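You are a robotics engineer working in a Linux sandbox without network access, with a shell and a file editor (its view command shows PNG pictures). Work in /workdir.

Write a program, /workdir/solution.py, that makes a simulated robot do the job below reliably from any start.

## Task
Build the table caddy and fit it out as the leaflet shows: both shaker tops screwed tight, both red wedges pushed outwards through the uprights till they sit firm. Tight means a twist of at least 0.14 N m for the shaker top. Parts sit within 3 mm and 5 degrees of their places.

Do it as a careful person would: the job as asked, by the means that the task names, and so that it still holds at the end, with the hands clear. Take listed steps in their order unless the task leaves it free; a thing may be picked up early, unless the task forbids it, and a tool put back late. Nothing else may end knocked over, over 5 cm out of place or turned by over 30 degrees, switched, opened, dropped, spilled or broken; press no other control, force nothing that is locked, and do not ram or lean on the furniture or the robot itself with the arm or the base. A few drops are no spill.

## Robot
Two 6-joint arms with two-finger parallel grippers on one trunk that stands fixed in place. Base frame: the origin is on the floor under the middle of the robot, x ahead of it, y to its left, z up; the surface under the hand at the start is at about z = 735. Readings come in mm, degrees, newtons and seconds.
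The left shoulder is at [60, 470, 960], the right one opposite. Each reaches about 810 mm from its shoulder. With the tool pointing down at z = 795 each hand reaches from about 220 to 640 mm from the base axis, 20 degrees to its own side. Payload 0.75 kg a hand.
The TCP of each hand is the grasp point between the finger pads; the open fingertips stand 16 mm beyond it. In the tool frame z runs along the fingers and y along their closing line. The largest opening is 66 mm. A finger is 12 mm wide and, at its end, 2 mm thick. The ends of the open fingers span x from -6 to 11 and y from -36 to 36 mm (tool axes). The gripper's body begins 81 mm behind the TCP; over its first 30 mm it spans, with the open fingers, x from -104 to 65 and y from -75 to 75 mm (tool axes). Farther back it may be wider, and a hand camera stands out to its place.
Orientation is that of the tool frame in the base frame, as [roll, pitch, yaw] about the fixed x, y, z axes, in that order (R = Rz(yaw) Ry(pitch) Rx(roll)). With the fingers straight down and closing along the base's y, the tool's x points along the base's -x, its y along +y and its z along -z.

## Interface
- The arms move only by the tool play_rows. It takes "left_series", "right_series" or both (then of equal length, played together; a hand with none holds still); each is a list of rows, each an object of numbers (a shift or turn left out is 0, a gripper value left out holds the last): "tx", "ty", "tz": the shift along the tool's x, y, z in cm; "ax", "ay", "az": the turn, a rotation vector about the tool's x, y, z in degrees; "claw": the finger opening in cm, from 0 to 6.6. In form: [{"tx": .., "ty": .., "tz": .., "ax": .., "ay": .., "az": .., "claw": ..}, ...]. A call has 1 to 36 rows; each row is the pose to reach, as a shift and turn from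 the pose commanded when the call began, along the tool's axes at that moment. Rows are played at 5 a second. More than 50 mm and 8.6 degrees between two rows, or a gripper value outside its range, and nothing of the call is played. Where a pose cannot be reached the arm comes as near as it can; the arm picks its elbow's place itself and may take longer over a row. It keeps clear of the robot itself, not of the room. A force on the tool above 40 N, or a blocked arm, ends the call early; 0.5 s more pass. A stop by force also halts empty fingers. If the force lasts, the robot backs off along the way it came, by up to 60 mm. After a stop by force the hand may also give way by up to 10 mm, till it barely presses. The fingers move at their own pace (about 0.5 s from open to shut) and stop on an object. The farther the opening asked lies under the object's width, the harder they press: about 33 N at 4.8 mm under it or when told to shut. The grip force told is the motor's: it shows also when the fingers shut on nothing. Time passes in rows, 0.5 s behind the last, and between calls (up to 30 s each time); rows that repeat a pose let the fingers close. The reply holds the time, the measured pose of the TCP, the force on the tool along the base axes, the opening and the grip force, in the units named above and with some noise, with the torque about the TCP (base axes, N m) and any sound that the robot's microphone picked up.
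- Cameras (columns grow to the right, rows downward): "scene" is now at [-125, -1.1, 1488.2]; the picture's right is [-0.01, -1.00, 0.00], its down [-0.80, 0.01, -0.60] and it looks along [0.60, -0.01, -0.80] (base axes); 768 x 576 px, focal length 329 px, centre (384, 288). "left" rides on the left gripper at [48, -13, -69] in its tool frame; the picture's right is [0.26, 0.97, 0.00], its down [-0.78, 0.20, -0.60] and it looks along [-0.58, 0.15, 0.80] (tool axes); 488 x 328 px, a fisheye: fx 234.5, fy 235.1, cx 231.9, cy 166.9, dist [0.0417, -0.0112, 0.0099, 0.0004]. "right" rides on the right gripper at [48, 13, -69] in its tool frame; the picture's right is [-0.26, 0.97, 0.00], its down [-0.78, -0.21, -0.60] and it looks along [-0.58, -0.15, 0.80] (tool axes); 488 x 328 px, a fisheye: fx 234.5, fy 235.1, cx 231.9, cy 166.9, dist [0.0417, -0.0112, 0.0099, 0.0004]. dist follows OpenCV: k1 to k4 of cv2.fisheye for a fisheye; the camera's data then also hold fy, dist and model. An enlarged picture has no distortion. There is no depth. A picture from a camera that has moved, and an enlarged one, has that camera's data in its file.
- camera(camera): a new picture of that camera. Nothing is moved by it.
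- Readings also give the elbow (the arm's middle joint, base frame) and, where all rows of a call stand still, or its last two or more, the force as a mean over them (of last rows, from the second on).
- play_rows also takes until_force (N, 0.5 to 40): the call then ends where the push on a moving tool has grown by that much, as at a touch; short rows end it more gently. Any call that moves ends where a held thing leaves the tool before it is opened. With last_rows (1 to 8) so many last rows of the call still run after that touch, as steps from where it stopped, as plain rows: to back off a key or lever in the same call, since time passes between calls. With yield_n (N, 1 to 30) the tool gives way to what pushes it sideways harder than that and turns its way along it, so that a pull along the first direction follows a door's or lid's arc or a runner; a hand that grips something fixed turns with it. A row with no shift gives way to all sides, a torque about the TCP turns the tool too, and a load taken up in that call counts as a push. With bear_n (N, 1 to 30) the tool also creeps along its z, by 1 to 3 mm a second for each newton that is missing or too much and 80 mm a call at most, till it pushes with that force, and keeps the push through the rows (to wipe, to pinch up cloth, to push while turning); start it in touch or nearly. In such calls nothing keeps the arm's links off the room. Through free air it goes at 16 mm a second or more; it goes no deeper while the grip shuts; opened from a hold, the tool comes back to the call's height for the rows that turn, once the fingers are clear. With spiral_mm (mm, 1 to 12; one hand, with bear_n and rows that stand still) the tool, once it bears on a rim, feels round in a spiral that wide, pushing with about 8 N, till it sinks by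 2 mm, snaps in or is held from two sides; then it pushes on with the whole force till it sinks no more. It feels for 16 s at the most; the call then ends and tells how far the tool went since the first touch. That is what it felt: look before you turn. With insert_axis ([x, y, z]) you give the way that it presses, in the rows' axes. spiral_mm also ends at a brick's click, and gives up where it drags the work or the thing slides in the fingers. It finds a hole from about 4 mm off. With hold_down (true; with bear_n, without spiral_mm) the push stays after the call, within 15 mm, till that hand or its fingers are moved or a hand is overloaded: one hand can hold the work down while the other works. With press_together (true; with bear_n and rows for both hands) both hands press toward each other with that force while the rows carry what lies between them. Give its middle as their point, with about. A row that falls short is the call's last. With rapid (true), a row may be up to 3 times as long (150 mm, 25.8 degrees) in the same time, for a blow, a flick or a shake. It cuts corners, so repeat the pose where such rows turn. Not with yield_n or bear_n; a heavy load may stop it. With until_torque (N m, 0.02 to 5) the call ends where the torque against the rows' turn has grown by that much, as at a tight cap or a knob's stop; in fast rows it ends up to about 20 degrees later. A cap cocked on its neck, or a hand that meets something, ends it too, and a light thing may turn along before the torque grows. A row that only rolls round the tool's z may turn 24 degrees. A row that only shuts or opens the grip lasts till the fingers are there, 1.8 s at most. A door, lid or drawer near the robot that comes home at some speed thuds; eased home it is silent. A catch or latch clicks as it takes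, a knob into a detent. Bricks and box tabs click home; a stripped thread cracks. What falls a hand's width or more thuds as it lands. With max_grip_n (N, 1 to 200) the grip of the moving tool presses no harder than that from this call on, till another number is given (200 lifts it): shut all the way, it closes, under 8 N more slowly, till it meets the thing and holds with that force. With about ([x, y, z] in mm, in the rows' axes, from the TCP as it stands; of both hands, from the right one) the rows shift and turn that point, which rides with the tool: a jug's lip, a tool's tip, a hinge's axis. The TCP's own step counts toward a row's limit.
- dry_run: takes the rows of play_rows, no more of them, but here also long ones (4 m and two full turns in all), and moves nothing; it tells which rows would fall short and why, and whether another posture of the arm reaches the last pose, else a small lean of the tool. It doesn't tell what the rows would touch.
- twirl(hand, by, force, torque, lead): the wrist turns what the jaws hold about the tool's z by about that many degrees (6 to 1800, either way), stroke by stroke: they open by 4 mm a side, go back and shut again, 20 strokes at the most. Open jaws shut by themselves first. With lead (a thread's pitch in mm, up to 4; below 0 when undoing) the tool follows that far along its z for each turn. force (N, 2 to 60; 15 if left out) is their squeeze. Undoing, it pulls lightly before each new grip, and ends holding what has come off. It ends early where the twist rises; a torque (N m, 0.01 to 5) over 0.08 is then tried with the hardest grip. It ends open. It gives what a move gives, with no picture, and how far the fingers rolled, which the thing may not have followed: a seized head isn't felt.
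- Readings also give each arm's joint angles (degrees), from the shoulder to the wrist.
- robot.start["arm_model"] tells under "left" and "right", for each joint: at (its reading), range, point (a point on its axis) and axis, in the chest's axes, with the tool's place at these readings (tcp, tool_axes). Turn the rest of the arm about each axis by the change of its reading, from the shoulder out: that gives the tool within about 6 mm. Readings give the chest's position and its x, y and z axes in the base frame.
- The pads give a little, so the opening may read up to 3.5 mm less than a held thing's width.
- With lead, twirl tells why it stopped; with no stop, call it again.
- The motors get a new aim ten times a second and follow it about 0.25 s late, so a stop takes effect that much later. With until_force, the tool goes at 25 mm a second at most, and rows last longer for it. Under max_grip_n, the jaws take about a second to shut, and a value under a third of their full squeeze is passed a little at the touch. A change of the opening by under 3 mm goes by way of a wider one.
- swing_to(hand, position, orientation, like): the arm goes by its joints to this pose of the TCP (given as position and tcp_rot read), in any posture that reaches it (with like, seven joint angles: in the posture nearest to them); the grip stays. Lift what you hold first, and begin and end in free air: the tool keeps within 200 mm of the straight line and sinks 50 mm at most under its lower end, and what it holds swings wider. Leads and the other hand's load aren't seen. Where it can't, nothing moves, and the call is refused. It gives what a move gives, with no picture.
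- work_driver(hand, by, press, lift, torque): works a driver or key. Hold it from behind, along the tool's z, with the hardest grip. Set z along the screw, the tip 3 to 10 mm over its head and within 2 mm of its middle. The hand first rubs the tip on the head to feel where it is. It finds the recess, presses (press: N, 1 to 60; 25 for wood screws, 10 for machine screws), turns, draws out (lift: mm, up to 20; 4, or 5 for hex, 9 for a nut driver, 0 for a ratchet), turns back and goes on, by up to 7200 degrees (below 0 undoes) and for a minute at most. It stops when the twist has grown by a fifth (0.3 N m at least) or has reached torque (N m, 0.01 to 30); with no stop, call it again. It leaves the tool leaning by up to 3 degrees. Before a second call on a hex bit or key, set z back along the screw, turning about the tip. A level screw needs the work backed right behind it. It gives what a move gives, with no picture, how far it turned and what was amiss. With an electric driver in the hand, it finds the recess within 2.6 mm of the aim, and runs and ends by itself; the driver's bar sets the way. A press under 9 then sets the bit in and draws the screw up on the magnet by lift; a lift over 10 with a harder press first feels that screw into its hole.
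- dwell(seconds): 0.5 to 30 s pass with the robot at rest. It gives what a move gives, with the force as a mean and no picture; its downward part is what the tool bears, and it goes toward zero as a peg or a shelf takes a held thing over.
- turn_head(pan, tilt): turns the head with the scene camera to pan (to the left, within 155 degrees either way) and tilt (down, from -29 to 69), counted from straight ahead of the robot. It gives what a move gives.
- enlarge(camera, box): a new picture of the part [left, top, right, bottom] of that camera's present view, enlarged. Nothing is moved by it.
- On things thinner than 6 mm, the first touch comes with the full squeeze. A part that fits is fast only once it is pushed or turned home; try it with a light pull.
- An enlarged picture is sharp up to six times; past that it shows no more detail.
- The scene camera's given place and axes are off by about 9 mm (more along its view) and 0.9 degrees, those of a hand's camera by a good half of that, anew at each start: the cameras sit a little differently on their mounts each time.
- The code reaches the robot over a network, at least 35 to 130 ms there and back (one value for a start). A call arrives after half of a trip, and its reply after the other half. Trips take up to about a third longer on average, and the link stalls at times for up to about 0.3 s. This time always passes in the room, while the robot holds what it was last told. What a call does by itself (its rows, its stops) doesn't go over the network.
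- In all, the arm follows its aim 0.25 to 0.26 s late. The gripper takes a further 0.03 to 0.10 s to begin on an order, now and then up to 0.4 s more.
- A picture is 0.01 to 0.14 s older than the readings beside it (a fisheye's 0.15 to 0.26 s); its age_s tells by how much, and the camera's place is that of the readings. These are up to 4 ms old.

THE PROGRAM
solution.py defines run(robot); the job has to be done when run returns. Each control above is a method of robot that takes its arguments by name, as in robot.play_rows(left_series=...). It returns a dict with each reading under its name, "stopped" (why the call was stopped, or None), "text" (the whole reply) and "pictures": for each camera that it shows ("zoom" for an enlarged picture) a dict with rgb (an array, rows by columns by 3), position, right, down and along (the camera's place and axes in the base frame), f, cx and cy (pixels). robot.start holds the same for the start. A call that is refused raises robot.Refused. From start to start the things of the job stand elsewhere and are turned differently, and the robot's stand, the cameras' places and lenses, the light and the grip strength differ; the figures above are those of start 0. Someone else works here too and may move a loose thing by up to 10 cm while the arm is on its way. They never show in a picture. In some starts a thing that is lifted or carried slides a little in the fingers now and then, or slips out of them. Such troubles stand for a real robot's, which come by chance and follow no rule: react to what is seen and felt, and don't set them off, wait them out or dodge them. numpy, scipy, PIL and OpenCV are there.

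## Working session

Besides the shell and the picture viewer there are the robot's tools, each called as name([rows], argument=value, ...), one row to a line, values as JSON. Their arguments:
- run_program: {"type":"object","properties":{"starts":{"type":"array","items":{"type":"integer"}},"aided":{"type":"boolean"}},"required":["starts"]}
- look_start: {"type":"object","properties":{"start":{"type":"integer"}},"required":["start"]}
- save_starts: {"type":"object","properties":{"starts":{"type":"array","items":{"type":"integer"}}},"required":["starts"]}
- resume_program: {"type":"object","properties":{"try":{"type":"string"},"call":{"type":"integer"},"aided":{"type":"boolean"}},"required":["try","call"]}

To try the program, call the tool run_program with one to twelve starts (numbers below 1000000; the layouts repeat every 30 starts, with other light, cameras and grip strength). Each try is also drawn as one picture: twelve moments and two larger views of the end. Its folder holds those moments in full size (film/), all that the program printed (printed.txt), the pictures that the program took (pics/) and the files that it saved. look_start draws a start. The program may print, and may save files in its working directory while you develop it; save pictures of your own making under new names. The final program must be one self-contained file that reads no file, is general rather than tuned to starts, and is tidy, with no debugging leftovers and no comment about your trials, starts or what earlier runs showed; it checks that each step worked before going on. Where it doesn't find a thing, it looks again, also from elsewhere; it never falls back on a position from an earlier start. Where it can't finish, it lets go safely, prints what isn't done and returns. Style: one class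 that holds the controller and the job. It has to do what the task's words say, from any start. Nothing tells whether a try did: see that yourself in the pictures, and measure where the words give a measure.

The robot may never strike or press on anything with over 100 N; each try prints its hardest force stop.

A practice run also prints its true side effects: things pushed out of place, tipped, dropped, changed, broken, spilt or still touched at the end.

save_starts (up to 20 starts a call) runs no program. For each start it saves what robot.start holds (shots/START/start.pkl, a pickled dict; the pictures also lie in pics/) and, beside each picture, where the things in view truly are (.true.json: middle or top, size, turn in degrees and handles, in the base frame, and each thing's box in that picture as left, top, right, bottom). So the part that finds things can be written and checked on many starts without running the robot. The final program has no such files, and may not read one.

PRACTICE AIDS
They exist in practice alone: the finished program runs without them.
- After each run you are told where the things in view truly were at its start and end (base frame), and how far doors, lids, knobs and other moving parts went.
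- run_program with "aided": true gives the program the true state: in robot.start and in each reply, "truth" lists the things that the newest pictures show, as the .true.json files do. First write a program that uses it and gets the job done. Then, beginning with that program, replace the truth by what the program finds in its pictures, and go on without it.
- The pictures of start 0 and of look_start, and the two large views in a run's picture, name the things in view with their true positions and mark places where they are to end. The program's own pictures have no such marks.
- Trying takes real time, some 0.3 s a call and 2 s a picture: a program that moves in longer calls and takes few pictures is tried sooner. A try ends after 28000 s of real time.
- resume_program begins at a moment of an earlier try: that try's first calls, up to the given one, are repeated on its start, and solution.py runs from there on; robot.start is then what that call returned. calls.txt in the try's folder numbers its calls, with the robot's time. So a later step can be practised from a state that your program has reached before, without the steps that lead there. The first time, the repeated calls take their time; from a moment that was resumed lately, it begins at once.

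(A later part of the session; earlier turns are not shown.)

```bash
cd /workdir && cat src/c_vision.py
```

```text
# ---------------------------------------------------------------- pictures

BINS = 8


def camera_pose(picture):
    u, _, v = np.linalg.svd(np.c_[picture["right"], picture["down"], picture["along"]])
    return pose(u @ v, picture["position"])


def make_view(picture):
    """A picture prepared for the search for edges."""
    lab = cv2.cvtColor(picture["rgb"].astype(np.float32) / 255, cv2.COLOR_RGB2Lab)
    lab = cv2.GaussianBlur(lab, (0, 0), 0.8) * np.float32([1, 1.3, 1.3])
    logs = np.log(cv2.GaussianBlur(picture["rgb"].astype(np.float32), (0, 0), 0.8) + 6)
    return Record(rgb=picture["rgb"], lab=lab, tint=logs[..., :2] - logs[..., 1:], distances=None,
                  size=np.array(lab.shape[1::-1]),
                  focal=np.array([picture["f"], picture.get("fy", picture["f"])]),
                  centre=np.array([picture["cx"], picture["cy"]]) - 0.5,
                  bend=picture.get("dist") if picture.get("model") == "fisheye" else None)


def project(view, points):
    """Pixels of points given in the camera's axes."""
    if view.bend is None:
        return view.centre + view.focal * points[..., :2] / np.maximum(points[..., 2:], 1.0)
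    radius = norm(points[..., :2])[..., None] + 1e-9
    angle = np.arctan2(radius, points[..., 2:])
    angle = angle * (1 + sum(k * angle ** (2 * i + 2) for i, k in enumerate(view.bend)))
    return view.centre + view.focal * points[..., :2] * angle / radius


def in_picture(view, pixels, border=3):
    return np.all((pixels > border) & (pixels < view.size - 1 - border), axis=-1)


def edge_distances(view):
    """For each edge direction, the distance from every pixel to such an edge."""
    if view.distances is None:
        gx = cv2.Sobel(view.lab, cv2.CV_32F, 1, 0, scale=0.125)
        gy = cv2.Sobel(view.lab, cv2.CV_32F, 0, 1, scale=0.125)
        xx, yy, xy = (gx * gx).sum(2), (gy * gy).sum(2), (gx * gy).sum(2)
        angle, strength = 0.5 * np.arctan2(2 * xy, xx - yy), np.sqrt(xx + yy)
        low = max(0.9, 3.0 * float(np.median(strength[::4, ::4])))
        edges = cv2.Canny((100 * strength * np.cos(angle)).astype(np.int16),
                          (100 * strength * np.sin(angle)).astype(np.int16),
                          100 * low, 180 * low, L2gradient=True) > 0
        turns = angle[edges] / np.pi * BINS
        view.distances = np.empty((BINS,) + edges.shape, np.float32)
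        for k in range(BINS):
            free = np.ones(edges.shape, np.uint8)
            free[edges] = np.abs((turns - k + BINS / 2) % BINS - BINS / 2) > 0.95
            view.distances[k] = np.minimum(cv2.distanceTransform(free, cv2.DIST_L2, 3), 300)
    return view.distances


def edge_nearness(view, pixels, normals, scale):
    """Near 1 where an edge with that normal lies within about scale pixels."""
    bins = np.rint(np.arctan2(normals[..., 1], normals[..., 0]) / np.pi * BINS).astype(int) % BINS
    at = np.clip(np.rint(pixels), 0, view.size - 1).astype(int)
    distance = edge_distances(view)[bins, at[..., 1], at[..., 0]]
    return np.where(in_picture(view, pixels, 0), 1 / (1 + (distance / scale) ** 2), 0.3)


def edges_across(view, pixels, normals, reach):
    """Offsets and strengths (0 to 1) of the edges met along each normal."""
    steps = np.arange(-reach - 2, reach + 3, dtype=np.float32)
    along = normals[:, ::-1] * [1, -1]
    profile = 0
    for side in (-1.5, 0, 1.5):
        grid = (pixels + side * along)[:, None] + steps[:, None] * normals[:, None]
        profile = profile + cv2.remap(view.lab, grid.astype(np.float32), None, cv2.INTER_LINEAR,
                                      borderMode=cv2.BORDER_REPLICATE) / 3
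    slope = norm(profile[:, 2:] - profile[:, :-2]) / 2
    before, here, after = slope[:, :-2], slope[:, 1:-1], slope[:, 2:]
    peak = (here >= before) & (here > after)
    fine = np.where(peak, 0.5 * (after - before) / np.maximum(2 * here - before - after, 1e-6), 0)
    clear = np.maximum(here - 0.6, 0) ** 2
    return steps[2:-2] + fine, peak * clear / (clear + 1.0)


def solid_length(shape, points, eye):
    """How much of the shape lies on the way from each point to the eye."""
    total = np.zeros(len(points))
    rays = eye - points
    nearest = np.clip(((shape.centre - points) * rays).sum(1) / (rays * rays).sum(1), 0, 1)
    near = np.flatnonzero(norm(points + nearest[:, None] * rays - shape.centre) < shape.radius)
    for sign, planes in shape.pieces if len(near) else ():
        slope = rays[near] @ planes[:, :3].T
        slope[np.abs(slope) < 1e-9] = 1e-9
        crossing = -(points[near] @ planes[:, :3].T + planes[:, 3]) / slope
        first = np.maximum(np.where(slope < 0, crossing, 0).max(1), 0)
        last = np.minimum(np.where(slope > 0, crossing, 1).min(1), 1)
        total[near] += sign * np.maximum(last - first, 0)
    return total * norm(rays)


def in_sight(points, eye, blockers):
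    """Which points are hidden from the eye by none of the (shape, pose) pairs."""
    free = np.ones(len(points), bool)
    for shape, place in blockers:
        free[free] = solid_length(shape, local(place, points[free]), local(place, eye)) < 0.4
    return free


def outline(shape, eye):
    """Points, directions and weights of the edges that an eye in the shape's frame sees."""
    rows = [shape.edges]
    for radius, low, high in shape.barrels:
        spread = np.arccos(min(radius / max(norm(eye[:2]), 1e-6), 1))
        heights = np.arange(low + 1, high - 0.5, 2.0)
        for angle in np.arctan2(eye[1], eye[0]) + np.array([spread, -spread]):
            side = np.tile([radius * np.cos(angle), radius * np.sin(angle), 0, 0, 0, 1, 1], (len(heights), 1))
            side[:, 2] = heights
            rows.append(side)
    rows = np.vstack(rows)
    rows = rows[solid_length(shape, rows[:, :3], eye) < 0.4]
    return rows[:, :3], rows[:, 3:6], rows[:, 6]


# ---------------------------------------------------------------- fitting

def spread(mm, degrees):
    """The doubt of a pose: its columns are twists of one standard deviation."""
    deviations = np.r_[np.broadcast_to(mm, 3), np.radians(np.broadcast_to(degrees, 3))]
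    return np.diag(deviations)[:, deviations > 0]


def frame(start, doubt=np.zeros((6, 0)), pivot=None, carrier=None):
    """A pose to be fitted. It also follows whatever its carrier is found to do."""
    return Record(start=start, pose=start, doubt=doubt, carrier=carrier,
                  pivot=start[:3, 3] if pivot is None else pivot)


def sighting(view, camera, shape, body, blockers=()):
    """A shape in a picture; camera and body are frames, blockers (shape, frame) pairs."""
    return Record(view=view, camera=camera, shape=shape, body=body, blockers=blockers,
                  count=0, match=0.0)


def motion_at(item, point):
    """How the unknowns move a frame, as twists about the given point."""
    motion = item.motion.copy()
    motion[:3] -= skew(point - item.pivot) @ motion[3:]
    return motion


def link_frames(sightings):
    """Numbers the unknowns of all frames; returns the frames, carriers first, and the count."""
    frames = []

    def add(item):
        if item is not None and not any(item is known for known in frames):
            add(item.carrier)
            frames.append(item)

    for seen in sightings:
        for item in [seen.camera, seen.body] + [body for _, body in seen.blockers]:
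            add(item)
    total, first = sum(item.doubt.shape[1] for item in frames), 0
    for item in frames:
        item.columns = slice(first, first + item.doubt.shape[1])
        first = item.columns.stop
        item.motion = np.zeros((6, total)) if item.carrier is None else motion_at(item.carrier, item.pivot)
        item.motion[:, item.columns] = item.doubt
    return frames, total


def set_frames(frames, unknowns):
    for item in frames:
        item.pose = item.start
        if item.doubt.shape[1]:
            item.pose = twisted(item.start, item.doubt @ unknowns[item.columns], item.pivot)
        if item.carrier is not None:
            item.pose = item.carrier.pose @ inverse(item.carrier.start) @ item.pose


def choose_edges(seen):
    eye = seen.camera.pose[:3, 3]
    points, directions, weights = outline(seen.shape, local(seen.body.pose, eye))
    world = apply(seen.body.pose, points)
    ahead = local(seen.camera.pose, world)
    slant = norm(np.cross(directions @ seen.body.pose[:3, :3].T, unit(world - eye)))
    keep = (ahead[:, 2] > 8) & in_picture(seen.view, project(seen.view, ahead)) & (slant > 0.2)
    keep[keep] = in_sight(world[keep], eye, [(shape, body.pose) for shape, body in seen.blockers
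                                             if body is not seen.body])
    seen.points, seen.directions, seen.weights = points[keep], directions[keep], (weights * slant)[keep]


def linearise(seen):
    """Pixels and normals of a sighting's edges, and how the unknowns move the pixels."""
    camera, body = seen.camera.pose, seen.body.pose
    world = apply(body, seen.points)
    ahead = local(camera, world)
    pixels = project(seen.view, ahead)
    slope = np.stack([(project(seen.view, ahead + 0.01 * row) - pixels) * 100 for row in camera[:3, :3]], 2)
    along = unit(np.einsum("nij,nj->ni", slope, seen.directions @ body[:3, :3].T))
    motion = motion_at(seen.body, body[:3, 3]) - motion_at(seen.camera, body[:3, 3])
    by_twist = np.concatenate([slope, np.cross((world - body[:3, 3])[:, None], slope)], 2)
    return pixels, along[:, ::-1] * [1, -1], by_twist @ motion


def search(sightings, frames, unknowns, columns):
    """Finds some of the unknowns roughly, by drawing samples ever closer round the best ones."""
    random = np.random.default_rng(0)
    unknowns = unknowns.copy()
    root = 1.3 * np.eye(len(unknowns[columns]))
    stride = max(1, sum(len(seen.points) for seen in sightings) // 260)
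    for stage in range(14):
        set_frames(frames, unknowns)
        steps = random.standard_normal(((250 if stage == 0 else 80) * len(root), len(root))) @ root.T
        steps[0] = 0
        score, weight, widest = 0, 1e-9, 0
        for seen in sightings:
            every = max(1, min(stride, len(seen.points) // 40))
            pixels, normals, slope = (a[::every] for a in linearise(seen))
            moves = (steps @ slope[..., columns].reshape(-1, len(root)).T).reshape(len(steps), -1, 2)
            width = np.sqrt((moves[:50] ** 2).mean())
            weights = seen.weights[::every]
            score = score + edge_nearness(seen.view, pixels + moves, normals, max(1.5, 0.25 * width)) @ weights
            weight, widest = weight + weights.sum(), max(widest, width)
        score = score / weight - 0.003 * ((unknowns[columns] + steps) ** 2).sum(1)
        best = steps[np.argsort(-score)[:5 * len(root)]]
        share = np.exp(-3 * np.arange(len(best)) / len(best))
        offsets = (best - best[0]) * np.sqrt(share / share.sum())[:, None]
        root = np.linalg.cholesky(0.45 * offsets.T @ offsets + 0.08 * root @ root.T)
        unknowns[columns] += best[0]
        if widest < 1.5:
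            break
    return unknowns


def search_frames(sightings, frames, unknowns):
    """Searches for one frame after the other, the most doubtful first."""
    slopes = [linearise(seen)[2] for seen in sightings]
    widths = np.array([[np.sqrt((slope[..., item.columns] ** 2).sum(2).mean()) for slope in slopes]
                       for item in frames])
    for k in np.argsort(-widths.max(1)):
        if widths[k].max() > 1.5:
            touched = [seen for seen, width in zip(sightings, widths[k]) if width > 0.01]
            unknowns = search(touched, frames, unknowns, frames[k].columns)
    return unknowns


def refine(sightings, frames, unknowns, blurs):
    """Draws the edges onto those in the pictures; returns the unknowns and their precision."""
    precision = np.eye(len(unknowns))
    for blur in blurs:
        set_frames(frames, unknowns)
        precision, pull = np.eye(len(unknowns)), -unknowns
        for seen in sightings:
            pixels, normals, slope = linearise(seen)
            offsets, strengths = edges_across(seen.view, pixels, normals, int(3 * blur + 1))
            belief = strengths * np.exp(-0.5 * (offsets / blur) ** 2)
            found = belief.sum(1)
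            seen.misses = (belief * offsets).sum(1) / (found + 1e-9)
            seen.found = found / (found + 0.1)
            trust = seen.weights * seen.found
            trust = trust / (0.3 + trust.sum() / 150)
            rows = np.einsum("ni,nij->nj", normals, slope)
            precision = precision + (rows.T * trust) @ rows
            pull = pull + rows.T @ (trust * seen.misses)
            seen.count = float(seen.weights.sum())
            seen.match = float(seen.weights ** 2 @ (found > 0.12) / (seen.weights ** 2).sum())
        unknowns = unknowns + np.linalg.solve(precision, pull)
    set_frames(frames, unknowns)
    return unknowns, precision


def fit(sightings, wide=True):
    """Fits all frames of the sightings. Returns the share of edges found and the covariance."""
    frames, total = link_frames(sightings)
    unknowns = np.zeros(total)

    def usable():
        set_frames(frames, unknowns)
        for seen in sightings:
            choose_edges(seen)
            seen.count = seen.match = 0.0
        return [seen for seen in sightings if len(seen.points) > 5]

    shown = usable()
    if wide and shown:
        unknowns = search_frames(shown, frames, unknowns)
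        shown = usable()
    unknowns, _ = refine(shown, frames, unknowns, (2.5, 2.0, 1.6, 1.3))
    shown = usable()
    unknowns, precision = refine(shown, frames, unknowns, (1.1, 0.9, 0.7, 0.7))
    count = sum(seen.count for seen in shown)
    return Record(count=count, match=sum(seen.match * seen.count for seen in shown) / (count + 1e-9),
                  covariance=np.linalg.inv(precision), surprise=float(norm(unknowns)))
```

```bash
cd /workdir && cat src/d_arm.py src/e_parts.py src/f_find.py
```

```text
# ---------------------------------------------------------------- arms

SIDE = {"left": 1, "right": -1}
DOWN = pose(np.diag([-1.0, 1, -1]))
ELBOW_OFFSET, UPPER_ARM, FOREARM, HAND_LENGTH = 59.55, 300.0, 300.0, 199.8
JOINT_RANGE = np.radians([[-150, 150], [-95, 68], [27, 170], [-171, 171], [9, 122], [-172, 172]])
JOINT_AXES = (2, 1, 1, 2, 1, 2)
JOINT_STEPS = ((0, 0, 0), (0, 0, 0), (ELBOW_OFFSET, 0, UPPER_ARM), (0, 0, FOREARM), (0, 0, 0), (0, 0, 0))
FINGERTIP = np.array([3.0, 0, 10])
FULL_OPENING = 66.0


def shoulder(hand):
    return np.array([60.0, 470.0 * SIDE[hand], 960.0])


def links(hand, joints):
    """The poses of the six links and of the tool, for any number of postures."""
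    joints = np.asarray(joints)
    poses = [shift(shoulder(hand))]
    for k, (axis, step) in enumerate(zip(JOINT_AXES, JOINT_STEPS)):
        a, b = (axis + 1) % 3, (axis + 2) % 3
        link = np.zeros(joints.shape[:-1] + (4, 4)) + shift(step)
        link[..., a, a] = link[..., b, b] = np.cos(joints[..., k])
        link[..., b, a] = np.sin(joints[..., k])
        link[..., a, b] = -link[..., b, a]
        poses.append(poses[-1] @ link)
    return poses[1:] + [poses[-1] @ shift(0, 0, HAND_LENGTH)]


def forward(hand, joints):
    """The tool's pose, and the twist of the tool for a turn of each joint."""
    *chain, tool = links(hand, joints)
    axes = np.array([link[:3, axis] for link, axis in zip(chain, JOINT_AXES)])
    return tool, np.c_[np.cross(axes, tool[:3, 3] - np.array(chain)[:, :3, 3]), axes].T


def backward(hand, tools):
    """The joints, elbow up, for any number of tool poses; out of reach the elbow is straight."""
    x, y, z = np.moveaxis(tools[..., :3, 3] - HAND_LENGTH * tools[..., :3, 2] - shoulder(hand), -1, 0)
    upper, kink = np.hypot(ELBOW_OFFSET, UPPER_ARM), np.arctan2(ELBOW_OFFSET, UPPER_ARM)
    bend = np.arccos(np.clip((x * x + y * y + z * z - upper ** 2 - FOREARM ** 2) / (2 * upper * FOREARM), -1, 1))
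    lift = np.arctan2(np.hypot(x, y), z) - np.arctan2(FOREARM * np.sin(bend), upper + FOREARM * np.cos(bend))
    joints = np.stack([np.arctan2(y, x), lift - kink, bend + kink, 0 * x, 0 * x, 0 * x], -1)
    rest = np.swapaxes(links(hand, joints)[2][..., :3, :3], -1, -2) @ tools[..., :3, :3]
    joints[..., 3] = np.arctan2(rest[..., 1, 2], rest[..., 0, 2])
    joints[..., 4] = np.arccos(np.clip(rest[..., 2, 2], -1, 1))
    joints[..., 5] = np.arctan2(rest[..., 2, 1], -rest[..., 2, 0])
    return joints


def leeway(joints):
    """Degrees left to the nearest joint limit."""
    return np.degrees(np.minimum(joints - JOINT_RANGE[:, 0], JOINT_RANGE[:, 1] - joints).min(-1))


def droop(hand, joints, force=(0, 0, 0)):
    """How far the joints must be aimed beyond a posture to bear the arm's weight and push with that force."""
    *chain, tool = links(hand, joints)
    points = np.array(chain)[:, :3, 3]
    axes = np.array([link[:3, axis] for link, axis in zip(chain, JOINT_AXES)])
    torques = (np.cross(apply(tool, FINGERTIP) - points, force) * axes).sum(1) / 1000
    for centre, mass, count in ((0.2 * points[1] + 0.8 * points[2], 0.8, 2), (points[2:4].mean(0), 0.75, 3),
                                (apply(tool, [-12, 0, -110]), 0.8, 6)):
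        torques[:count] += (np.cross(centre - points, 0.00981 * mass * Z) * axes).sum(1)[:count]
    return np.radians([0.15, 0.135, 0.15, 0.8, 0.8, 0.8]) * torques


# Unknowns of an arm's calibration, as standard deviations: joint zeros, the foot, the flange.
CALIBRATION_SPREAD = np.r_[np.radians([1.0, 0.6, 0.9, 2.8, 2.2, 2.2]), 14, 14, 5, np.radians([0.3, 0.3, 1.0]),
                           1.2, 1.2, 1.2, np.radians([0.25, 0.25, 0.25])]
MODEL_NOISE = spread(0.5, 0.1) ** 2


def calibrated_frames(hand, unknowns):
    values = unknowns * CALIBRATION_SPREAD
    return values[:6], twisted(np.eye(4), values[6:12], shoulder(hand)), twisted(np.eye(4), values[12:])


def calibrated(hand, unknowns, joints):
    """The tool's true pose at these readings, and how the unknowns move it."""
    zeros, foot, flange = calibrated_frames(hand, unknowns)
    tool, by_joints = forward(hand, joints + zeros)
    tool = foot @ tool @ flange
    by_foot = np.eye(6)
    by_foot[:3, 3:] = -skew(tool[:3, 3] - shoulder(hand))
    return tool, np.c_[by_joints, by_foot, np.kron(np.eye(2), tool[:3, :3])] * CALIBRATION_SPREAD


def solve_calibration(hand, unknowns, fixes):
    """Best unknowns and their covariance, given (joints, tool pose, precision) triples."""
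    covariance = np.eye(len(unknowns))
    for stage in range(4):
        precision, pull = np.eye(len(unknowns)), -unknowns
        for joints, seen, weight in fixes:
            tool, slope = calibrated(hand, unknowns, joints)
            miss = twist_between(tool, seen)
            weight = weight / (1 + min(stage, 1) * miss @ weight @ miss / 12)
            precision, pull = precision + slope.T @ weight @ slope, pull + slope.T @ weight @ miss
        covariance = np.linalg.inv(precision)
        unknowns = unknowns + covariance @ pull
    return unknowns, covariance


# ---------------------------------------------------------------- collisions

def bead_line(start, end, radius, count):
    return np.c_[np.linspace(start, end, count), np.full(count, radius)]


def finger_beads():
    """Spheres (x, y, z, radius) that cover the finger on the tool's +y side."""
    rows = []
    for z in (14, 10, 5, -1, -8, -17, -28, -41, -55, -68):
        radius = np.clip(0.6 + 0.185 * (15.4 - z), 1.8, 12.5)
        low = np.interp(z, [-50, 15], [-25, -1.6]) + 0.8 * radius
        high = np.interp(z, [-48, -35, 15], [33, 18, 9]) - 0.8 * radius
        y = 0.105 * (16 - max(z, -55)) + radius - 0.5
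        rows.append(bead_line((low, y, z), (high, y, z), radius, 3))
    return np.vstack(rows)


FINGERS = {side: finger_shape(side) for side in (-1, 1)}
FINGER_BEADS = finger_beads()
HAND = {hand: block_shape([(-26, 28), (-77, 77), (-102, -68)], [(-26, 24), (-33, 33), (-220, -100)],
                          [(-113, -24), (-23, 23), (-144, -93)], [(26, 67), (-1 * side, -29 * side), (-92, -72)])
        for hand, side in SIDE.items()}
HAND_BEADS = {hand: np.vstack([*[bead_line((x, -65, -88), (x, 65, -88), 18, 8) for x in (-13, 15)],
                               bead_line((0, 0, -122), (0, 0, -195), 42, 3),
                               *[bead_line((-95, y, -112), (-74, y, -124), 24, 2) for y in (-9, 9)],
                               [(-50, 0, -127, 24), (54, -14.5 * side, -77, 18), (36, -9 * side, -88, 12)]])
              for hand, side in SIDE.items()}
FOREARM_SHAPE = block_shape([(-26, 26), (-52, 52), (-110, 22)], [(-42, 42), (-46, 46), (-330, -110)])
FOREARM_BEADS = np.vstack([*[bead_line((0, y, -85), (0, y, -15), 36, 3) for y in (-26, 26)],
                           bead_line((0, 0, -290), (0, 0, -130), 52, 4)])
UPPER_ARM_SHAPE = block_shape([(-28, 75), (-55, 55), (0, 325)])
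JAWS = block_shape([(-26, 34), (-60, 60), (-70, 16)])
TRUNK = block_shape([(-300, 178), (-640, 640), (0, 850)])


def surface_points(shape, step=22.0):
    points = []
    for *box, rounding in shape.solids:
        half = np.array(box[3:])
        grid = np.array(list(itertools.product(*[np.linspace(-h, h, int(2 * h / step) + 2) for h in half])))
        grid = grid[np.isclose(np.abs(grid), half).any(1)]
        if rounding:
            grid[:, :2] *= np.minimum(rounding / (norm(grid[:, :2]) + 1e-9), 1)[:, None]
        points.append(grid + box[:3])
    return np.vstack(points)


def carried(poses, beads):
    """The beads as each of the poses places them."""
    centres = beads[:, :3] @ np.swapaxes(poses[:, :3, :3], 1, 2) + poses[:, None, :3, 3]
    return np.concatenate([centres, np.broadcast_to(beads[:, 3:], centres.shape[:2] + beads[0, 3:].shape)], 2)


def gripper_beads(hand, tools, width):
    """Beads of both fingers and of the gripper's body, for each tool pose and opening."""
    slide = np.reshape(width, (-1, 1, 1)) / 2 * tools[:, None, :, 1]
    fingers = [carried(tools, FINGER_BEADS * [1, side, 1, 1]) + side * slide for side in FINGERS]
    return np.concatenate(fingers, 1), carried(tools, HAND_BEADS[hand])


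def solid_distance(solids, points):
    x, y, z = np.abs(points.T[:, None] - solids.T[:3, :, None]) - solids.T[3:6, :, None]
    rounding = solids[:, 6:]

    def corner(a, b):
        return np.sqrt(np.maximum(a, 0) ** 2 + np.maximum(b, 0) ** 2) + np.minimum(np.maximum(a, b), 0)

    return corner(corner(x + rounding, y + rounding) - rounding, z).min(0)


def clearance(beads, obstacles, limit=40.0):
    """The distance of each bead from the (shape, pose) pairs, up to the limit."""
    flat = np.ascontiguousarray(beads.reshape(-1, 4).T)
    free = np.full(flat.shape[1], float(limit))
    reach = flat[3] + limit
    for shape, place in obstacles:
        along = place[:3, :3].T @ flat[:3]
        along -= (place[:3, 3] @ place[:3, :3] + shape.centre)[:, None]
        near = np.flatnonzero((np.abs(along) - shape.half[:, None]).max(0) < reach)
        if len(near):
            distances = solid_distance(shape.solids, along[:, near].T + shape.centre) - flat[3, near]
            free[near] = np.minimum(free[near], distances)
    return free.reshape(beads.shape[:-1])


def trunk_room(hand, joints):
    """How much nearer to its trunk the robot, going by its own readings, would let the arm come."""
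    chain = links(hand, joints)
    beads = np.concatenate([carried(chain[-1], HAND_BEADS[hand]), carried(chain[3], FOREARM_BEADS)], 1)
    return clearance(beads, [(TRUNK, np.eye(4))], 60).min(1) + 5


# ---------------------------------------------------------------- parts

def resting(shape, up):
    """The pose in which a shape lies on the plane z = 0, over the origin, with that side up."""
    up = unit(up)
    across = unit(np.cross(up, X if abs(up[0]) < 0.9 else Z))
    lying = pose(np.array([np.cross(across, up), across, up]))
    return shift(*-apply(lying, shape.centre)[:2], -apply(lying, shape.corners)[:, 2].min()) @ lying


def pinch(point, axis, width, play=9.0, cost=0.0):
    """Grasps round one closing line: the tool's pose on the part, the width and the opening."""
    axis = unit(axis)
    across = unit(np.cross(axis, -Z))
    upright = pose(np.c_[across, axis, np.cross(across, axis)], point)
    return [(upright @ turn(Z, flip) @ turn(Y, tilt) @ shift(-FINGERTIP), width,
             min(width + 2 * play, FULL_OPENING), cost) for flip in (0, 180) for tilt in range(-180, 180, 10)]


def new_kind(name, shape, colour, ups, symmetry, pinches=(), stand_off=55.0):
    """colour: the middle and spread of its log(red / green) and log(green / blue), less the table's."""
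    kind = Record(name=name, shape=shape, colour=np.array(colour), symmetry=symmetry, stand_off=stand_off,
                  rests=[resting(shape, up) for up in ups],
                  turns=np.array([turn(Z, 360 * k / symmetry) for k in range(symmetry)]))
    points = surface_points(shape)
    kind.beads = np.c_[points, np.zeros(len(points))]
    if pinches:
        kind.grasps, kind.widths, kind.openings, kind.costs = map(np.array, zip(*sum(pinches, [])))
    return kind


BASE = new_kind("base", base_shape(), [(0.22, 0.38), (0.09, 0.13)], [Z], 2, [pinch((121.1, 0, 10), X, 13.8, 3.5)], 45)
PLATE = new_kind("pierced plate", plate_shape(), [(0.04, 0.125), (0.05, 0.07)], [Z], 1,
                 [pinch((0, 38, 6), X, 27.2), pinch((0, 46, 6), X, 27.2, cost=1), pinch((0, 42, 8), X, 27.2, cost=3)])
BAR = new_kind("handle bar", bar_shape(), [(0.21, 0.37), (0.09, 0.13)], [Z, Y], 2,
               [pinch((0, 0, 10), Y, 36), pinch((40, 0, 10), Y, 36, cost=2), pinch((124.8, 0, 10), X, 20.4, 4, 5)])
UPRIGHT = new_kind("upright", upright_shape(), [(0.42, 0.38), (0.13, 0.14)], [X], 2,
                   [pinch((0, 0, 180), X, 11.6), pinch((0, 0, 150), X, 11.6), pinch((0, 0, 170), Y, 34, cost=3),
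                    pinch((0, 0, 130), Y, 34, cost=3), pinch((0, 0, 210), Y, 24, cost=5)], 85)
HOLDER = new_kind("holder", holder_shape(), [(0.85, 0.13), (0.45, 0.17)], [Z, (1, 0, 0.05), -Z], 4,
                  [pinch((31.1, 0, 98), (1, 0, -0.05), 5.1), pinch((0, 0, 18), X, 59, cost=8)])
SHAKER = new_kind("shaker", turned_shape([(21, 1.4), (21, 63), (15.83, 74), (13.86, 74)], (21, 1, 62),
                                         [(20, 0), (21, 1.4), (21, 63)], [(17, 63), (17, 71), (15.8, 74)]),
                  [(0.12, 0.22), (0.08, 0.11)], [Z, X, -Z], 24,
                  [pinch((0, 0, 52), X, 42, 7), pinch((0, 0, 20), X, 42, cost=3)], 60)
POT = new_kind("toothpick pot", turned_shape([(16, 1.4), (16, 61), (12.83, 62)], (16, 1, 61),
                                             [(15, 0), (16, 1.4), (16, 61), (15, 62)]),
               [(-0.11, 0.56), (0.12, 0.27)], [Z, X, -Z], 24,
               [pinch((0, 0, 51), X, 32), pinch((0, 0, 16), X, 32, cost=3)])
TOP = new_kind("shaker top", turned_shape([(21, 0), (21, 12.35), (18.1, 15.55)], (21, 0, 13),
                                          [(21, 0), (21, 12.35), (18.1, 15.55)]),
               [(0.33, 0.23), (0.09, 0.12)], [Z, X, -Z], 24, [pinch((0, 0, 12), X, 42, 6), pinch((0, 0, 5), X, 42, cost=3)])
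WEDGE = new_kind("wedge", wedge_shape(), [(0.76, 0.19), (0.26, 0.15)], [Z, Y, -Y, (-0.145, 0, -1)], 1,
                 [pinch((-18, 0, 10), Y, 10), pinch((-18, 0, 12), Y, 10, 4, 3), pinch((10, 0, 9.5), Y, 10, 4, 4),
                  pinch((0, 0, 9.5), X, 56, cost=4)])
RACK = new_kind("rack", rack_shape(), [(0.12, 0.24), (0.07, 0.1)], [Z], 2)
BENCH = new_kind("table", slab_shape(720, 1299, -32, 0, 8), [(0, 0), (0.06, 0.06)], [Z], 2)
BATTENS = block_shape([(-128, 128), (-100, 100), (-16, -8)])
BACK_OF_TABLE = block_shape([(170, 400), (-650, 650), (115, 290)], [(210, 400), (-650, 650), (0, 115)])
RACK_SOCKETS = [shift(x, 0, 3) for x in (-40, 40)]

# The leaflet's steps: the part, its place on the base, and the heights above that at which it enters a hole.
STEPS = [Record(kind=kind, seat=shift(x * side, y, z) @ turn(Z, 90 - 90 * side), entries=entries)
         for kind, x, y, z, entries in ((UPRIGHT, POST, 0, 1, [15]), (PLATE, 0, 0, 46, [183, 140]),
                                        (HOLDER, SQUARE_PITCH, SQUARE_ROW, 16, [38]), (POT, 0, ROUND_ROW, 16, [38]),
                                        (SHAKER, ROUND_PITCH, ROUND_ROW, 16, [38]), (TOP, ROUND_PITCH, ROUND_ROW, 79, [11]),
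                                        (BAR, 0, 0, 186, [43]), (WEDGE, 105.5, 0, 200, [0]))
         for side in ((-1, 1) if x else (1,))]


# ---------------------------------------------------------------- finding parts

def silhouettes(view, camera, bodies):
    """Which pixels the (shape, pose) pairs cover."""
    mask = np.zeros(view.size[::-1], np.uint8)
    for shape, place in bodies:
        for hull in shape.hulls:
            ahead = local(camera, apply(place, hull))
            if (ahead[:, 2] > 8).sum() > 2:
                pixels = np.clip(project(view, ahead[ahead[:, 2] > 8]), -9000, 9000)
                cv2.fillConvexPoly(mask, cv2.convexHull(np.rint(pixels).astype(np.int32)), 1)
    return mask > 0


def likeness(view, kind):
    """For each pixel, from 0 to 1, how well it has the colour of that kind of part."""
    return 1 / (1 + (((view.tint - kind.colour[0]) / kind.colour[1]) ** 2).sum(2) ** 2)


def colour_share(view, camera, kind, place, blockers):
    """How well the part's visible pixels have its colour, and what share of it is visible."""
    whole = silhouettes(view, camera, [(kind.shape, place)])
    shown = whole & ~silhouettes(view, camera, blockers)
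    framed = in_picture(view, project(view, local(camera, apply(place, kind.shape.corners)))).mean()
    return likeness(view, kind)[shown].sum() / (shown.sum() + 1), framed * shown.sum() / (whole.sum() + 1)


def planar(states):
    """Poses from rows of x, y, z and the turn about z."""
    states = np.asarray(states, float)
    poses = np.zeros(states.shape[:-1] + (4, 4)) + np.eye(4)
    poses[..., 0, 0] = poses[..., 1, 1] = np.cos(states[..., 3])
    poses[..., 1, 0] = np.sin(states[..., 3])
    poses[..., 0, 1] = -poses[..., 1, 0]
    poses[..., :3, 3] = states[..., :3]
    return poses


def on_level(view, camera, pixels, z):
    """The points at that height which the pixels of an undistorted picture show."""
    rays = np.c_[(pixels - view.centre) / view.focal, np.ones(len(pixels))] @ camera[:3, :3].T
    return camera[:3, 3] + rays * ((z - camera[2, 3]) / np.minimum(rays[:, 2:], -1e-3))


def outlines_round(shape, rest, across, above, random, sides=16):
    """A sample of the visible edges (points, and points further along) from each side."""
    samples = []
    for angle in np.arange(sides) * 2 * np.pi / sides:
        points, directions, weights = outline(shape, local(rest, [across * np.cos(angle), across * np.sin(angle), above]))
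        chosen = random.choice(len(points), 120, p=weights ** 3 / (weights ** 3).sum())
        samples.append(apply(rest, np.vstack([points[chosen], points[chosen] + directions[chosen]])))
    return np.array(samples)


def propose(view, camera, kind, rest, known, level, allowed):
    """(score, pose) pairs at which a part lying so explains a patch of its colour and its edges."""
    random, radius = np.random.default_rng(0), kind.shape.radius
    like, middle, eye = likeness(view, kind), apply(rest, kind.shape.centre), camera[:3, 3]
    patches = cv2.erode(((like > 0.55) & ~known).astype(np.uint8), np.ones((3, 3)))
    seeds = on_level(view, camera, np.argwhere(patches)[:, ::-1], level + middle[2])
    seeds = seeds[allowed(seeds)]
    seeds = seeds[np.unique(np.rint(seeds[:, :2] * 5 / radius) @ [1, 1e4], return_index=True)[1]]
    if not len(seeds):
        return []
    body = apply(rest, random.choice(kind.beads[:, :3], 60)) - middle
    half = np.abs(body).max(0)
    body = middle + np.vstack([body * (1 - np.minimum(2 / half, 0.5)), body * (1.08 + 5 / half)])
    inside, outside = np.where(known, 0.5, like), np.where(known, 0.6, like)
    sight = np.median(eye - seeds, axis=0)
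    edges = outlines_round(kind.shape, rest, norm(sight[:2]), sight[2], random)

    def scores(states, blur=None):
        poses = inverse(camera) @ planar(states)
        pixels = project(view, carried(poses, body))
        shown = in_picture(view, pixels, 0)
        u, v = np.moveaxis(np.clip(np.rint(pixels), 0, view.size - 1).astype(int), -1, 0)
        score = (np.where(shown, inside[v, u], 0.4)[:, :60].mean(1)
                 - 0.6 * np.where(shown, outside[v, u], 0.6)[:, 60:].mean(1))
        if blur:
            bearing = np.arctan2(eye[1] - states[:, 1], eye[0] - states[:, 0]) - states[:, 3]
            seen = edges[np.rint(bearing / (2 * np.pi) * len(edges)).astype(int) % len(edges)]
            pixels, further = np.split(project(view, seen @ poses[:, :3, :3].swapaxes(1, 2) + poses[:, None, :3, 3]), 2, 1)
            scale = max(1.5, blur * view.focal[0] / norm(sight))
            score = 0.6 * score + edge_nearness(view, pixels, (further - pixels)[..., ::-1] * [1, -1], scale).mean(1)
        return score

    states = np.c_[random.choice(seeds[:, :2], 2500), np.full(2500, level), random.uniform(-np.pi, np.pi, 2500)]
    score = scores(states)
    states = states[np.argsort(-score)[:min(500, 1 + (score > 0.15).sum())]]
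    score = scores(states, 0.08 * radius)
    for stage, size in enumerate(0.22 * 0.68 ** np.arange(9)):
        states = states[np.argsort(-score)[:50 - 4 * stage]]
        steps = random.standard_normal((len(states), 14, 4)) * size * [radius, radius, 0, 1.5]
        steps[:, 0] = 0
        tried = states[:, None] + steps
        score = scores(tried.reshape(-1, 4), 0.35 * size * radius).reshape(len(states), -1)
        states, score = tried[np.arange(len(states)), score.argmax(1)], score.max(1)
    found = []
    for k in np.argsort(-score):
        place = planar(states[k]) @ rest
        if score[k] > 0.45 and not any(alike(kind, place, other, 0.3 * radius, 15) for _, other in found):
            found.append((score[k], place))
    return found


def nearest_turn(kind, place, like):
    """Of the poses in which the part looks the same, the one turned most like the given one."""
    twins = place @ kind.turns
    return twins[np.einsum("nij,ij->n", twins[:, :3, :3], like[:3, :3]).argmax()]


def misfit(kind, first, second):
    """Distance of the centres and angle in degrees between two poses of a part."""
    distance = norm(apply(first, kind.shape.centre) - apply(second, kind.shape.centre))
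    if kind.symmetry > 4:
        return distance, lean(inverse(first) @ second)
    return distance, gap(nearest_turn(kind, first, second), second)[1]


def alike(kind, first, second, mm, degrees):
    distance, angle = misfit(kind, first, second)
    return distance < mm and angle < degrees
```

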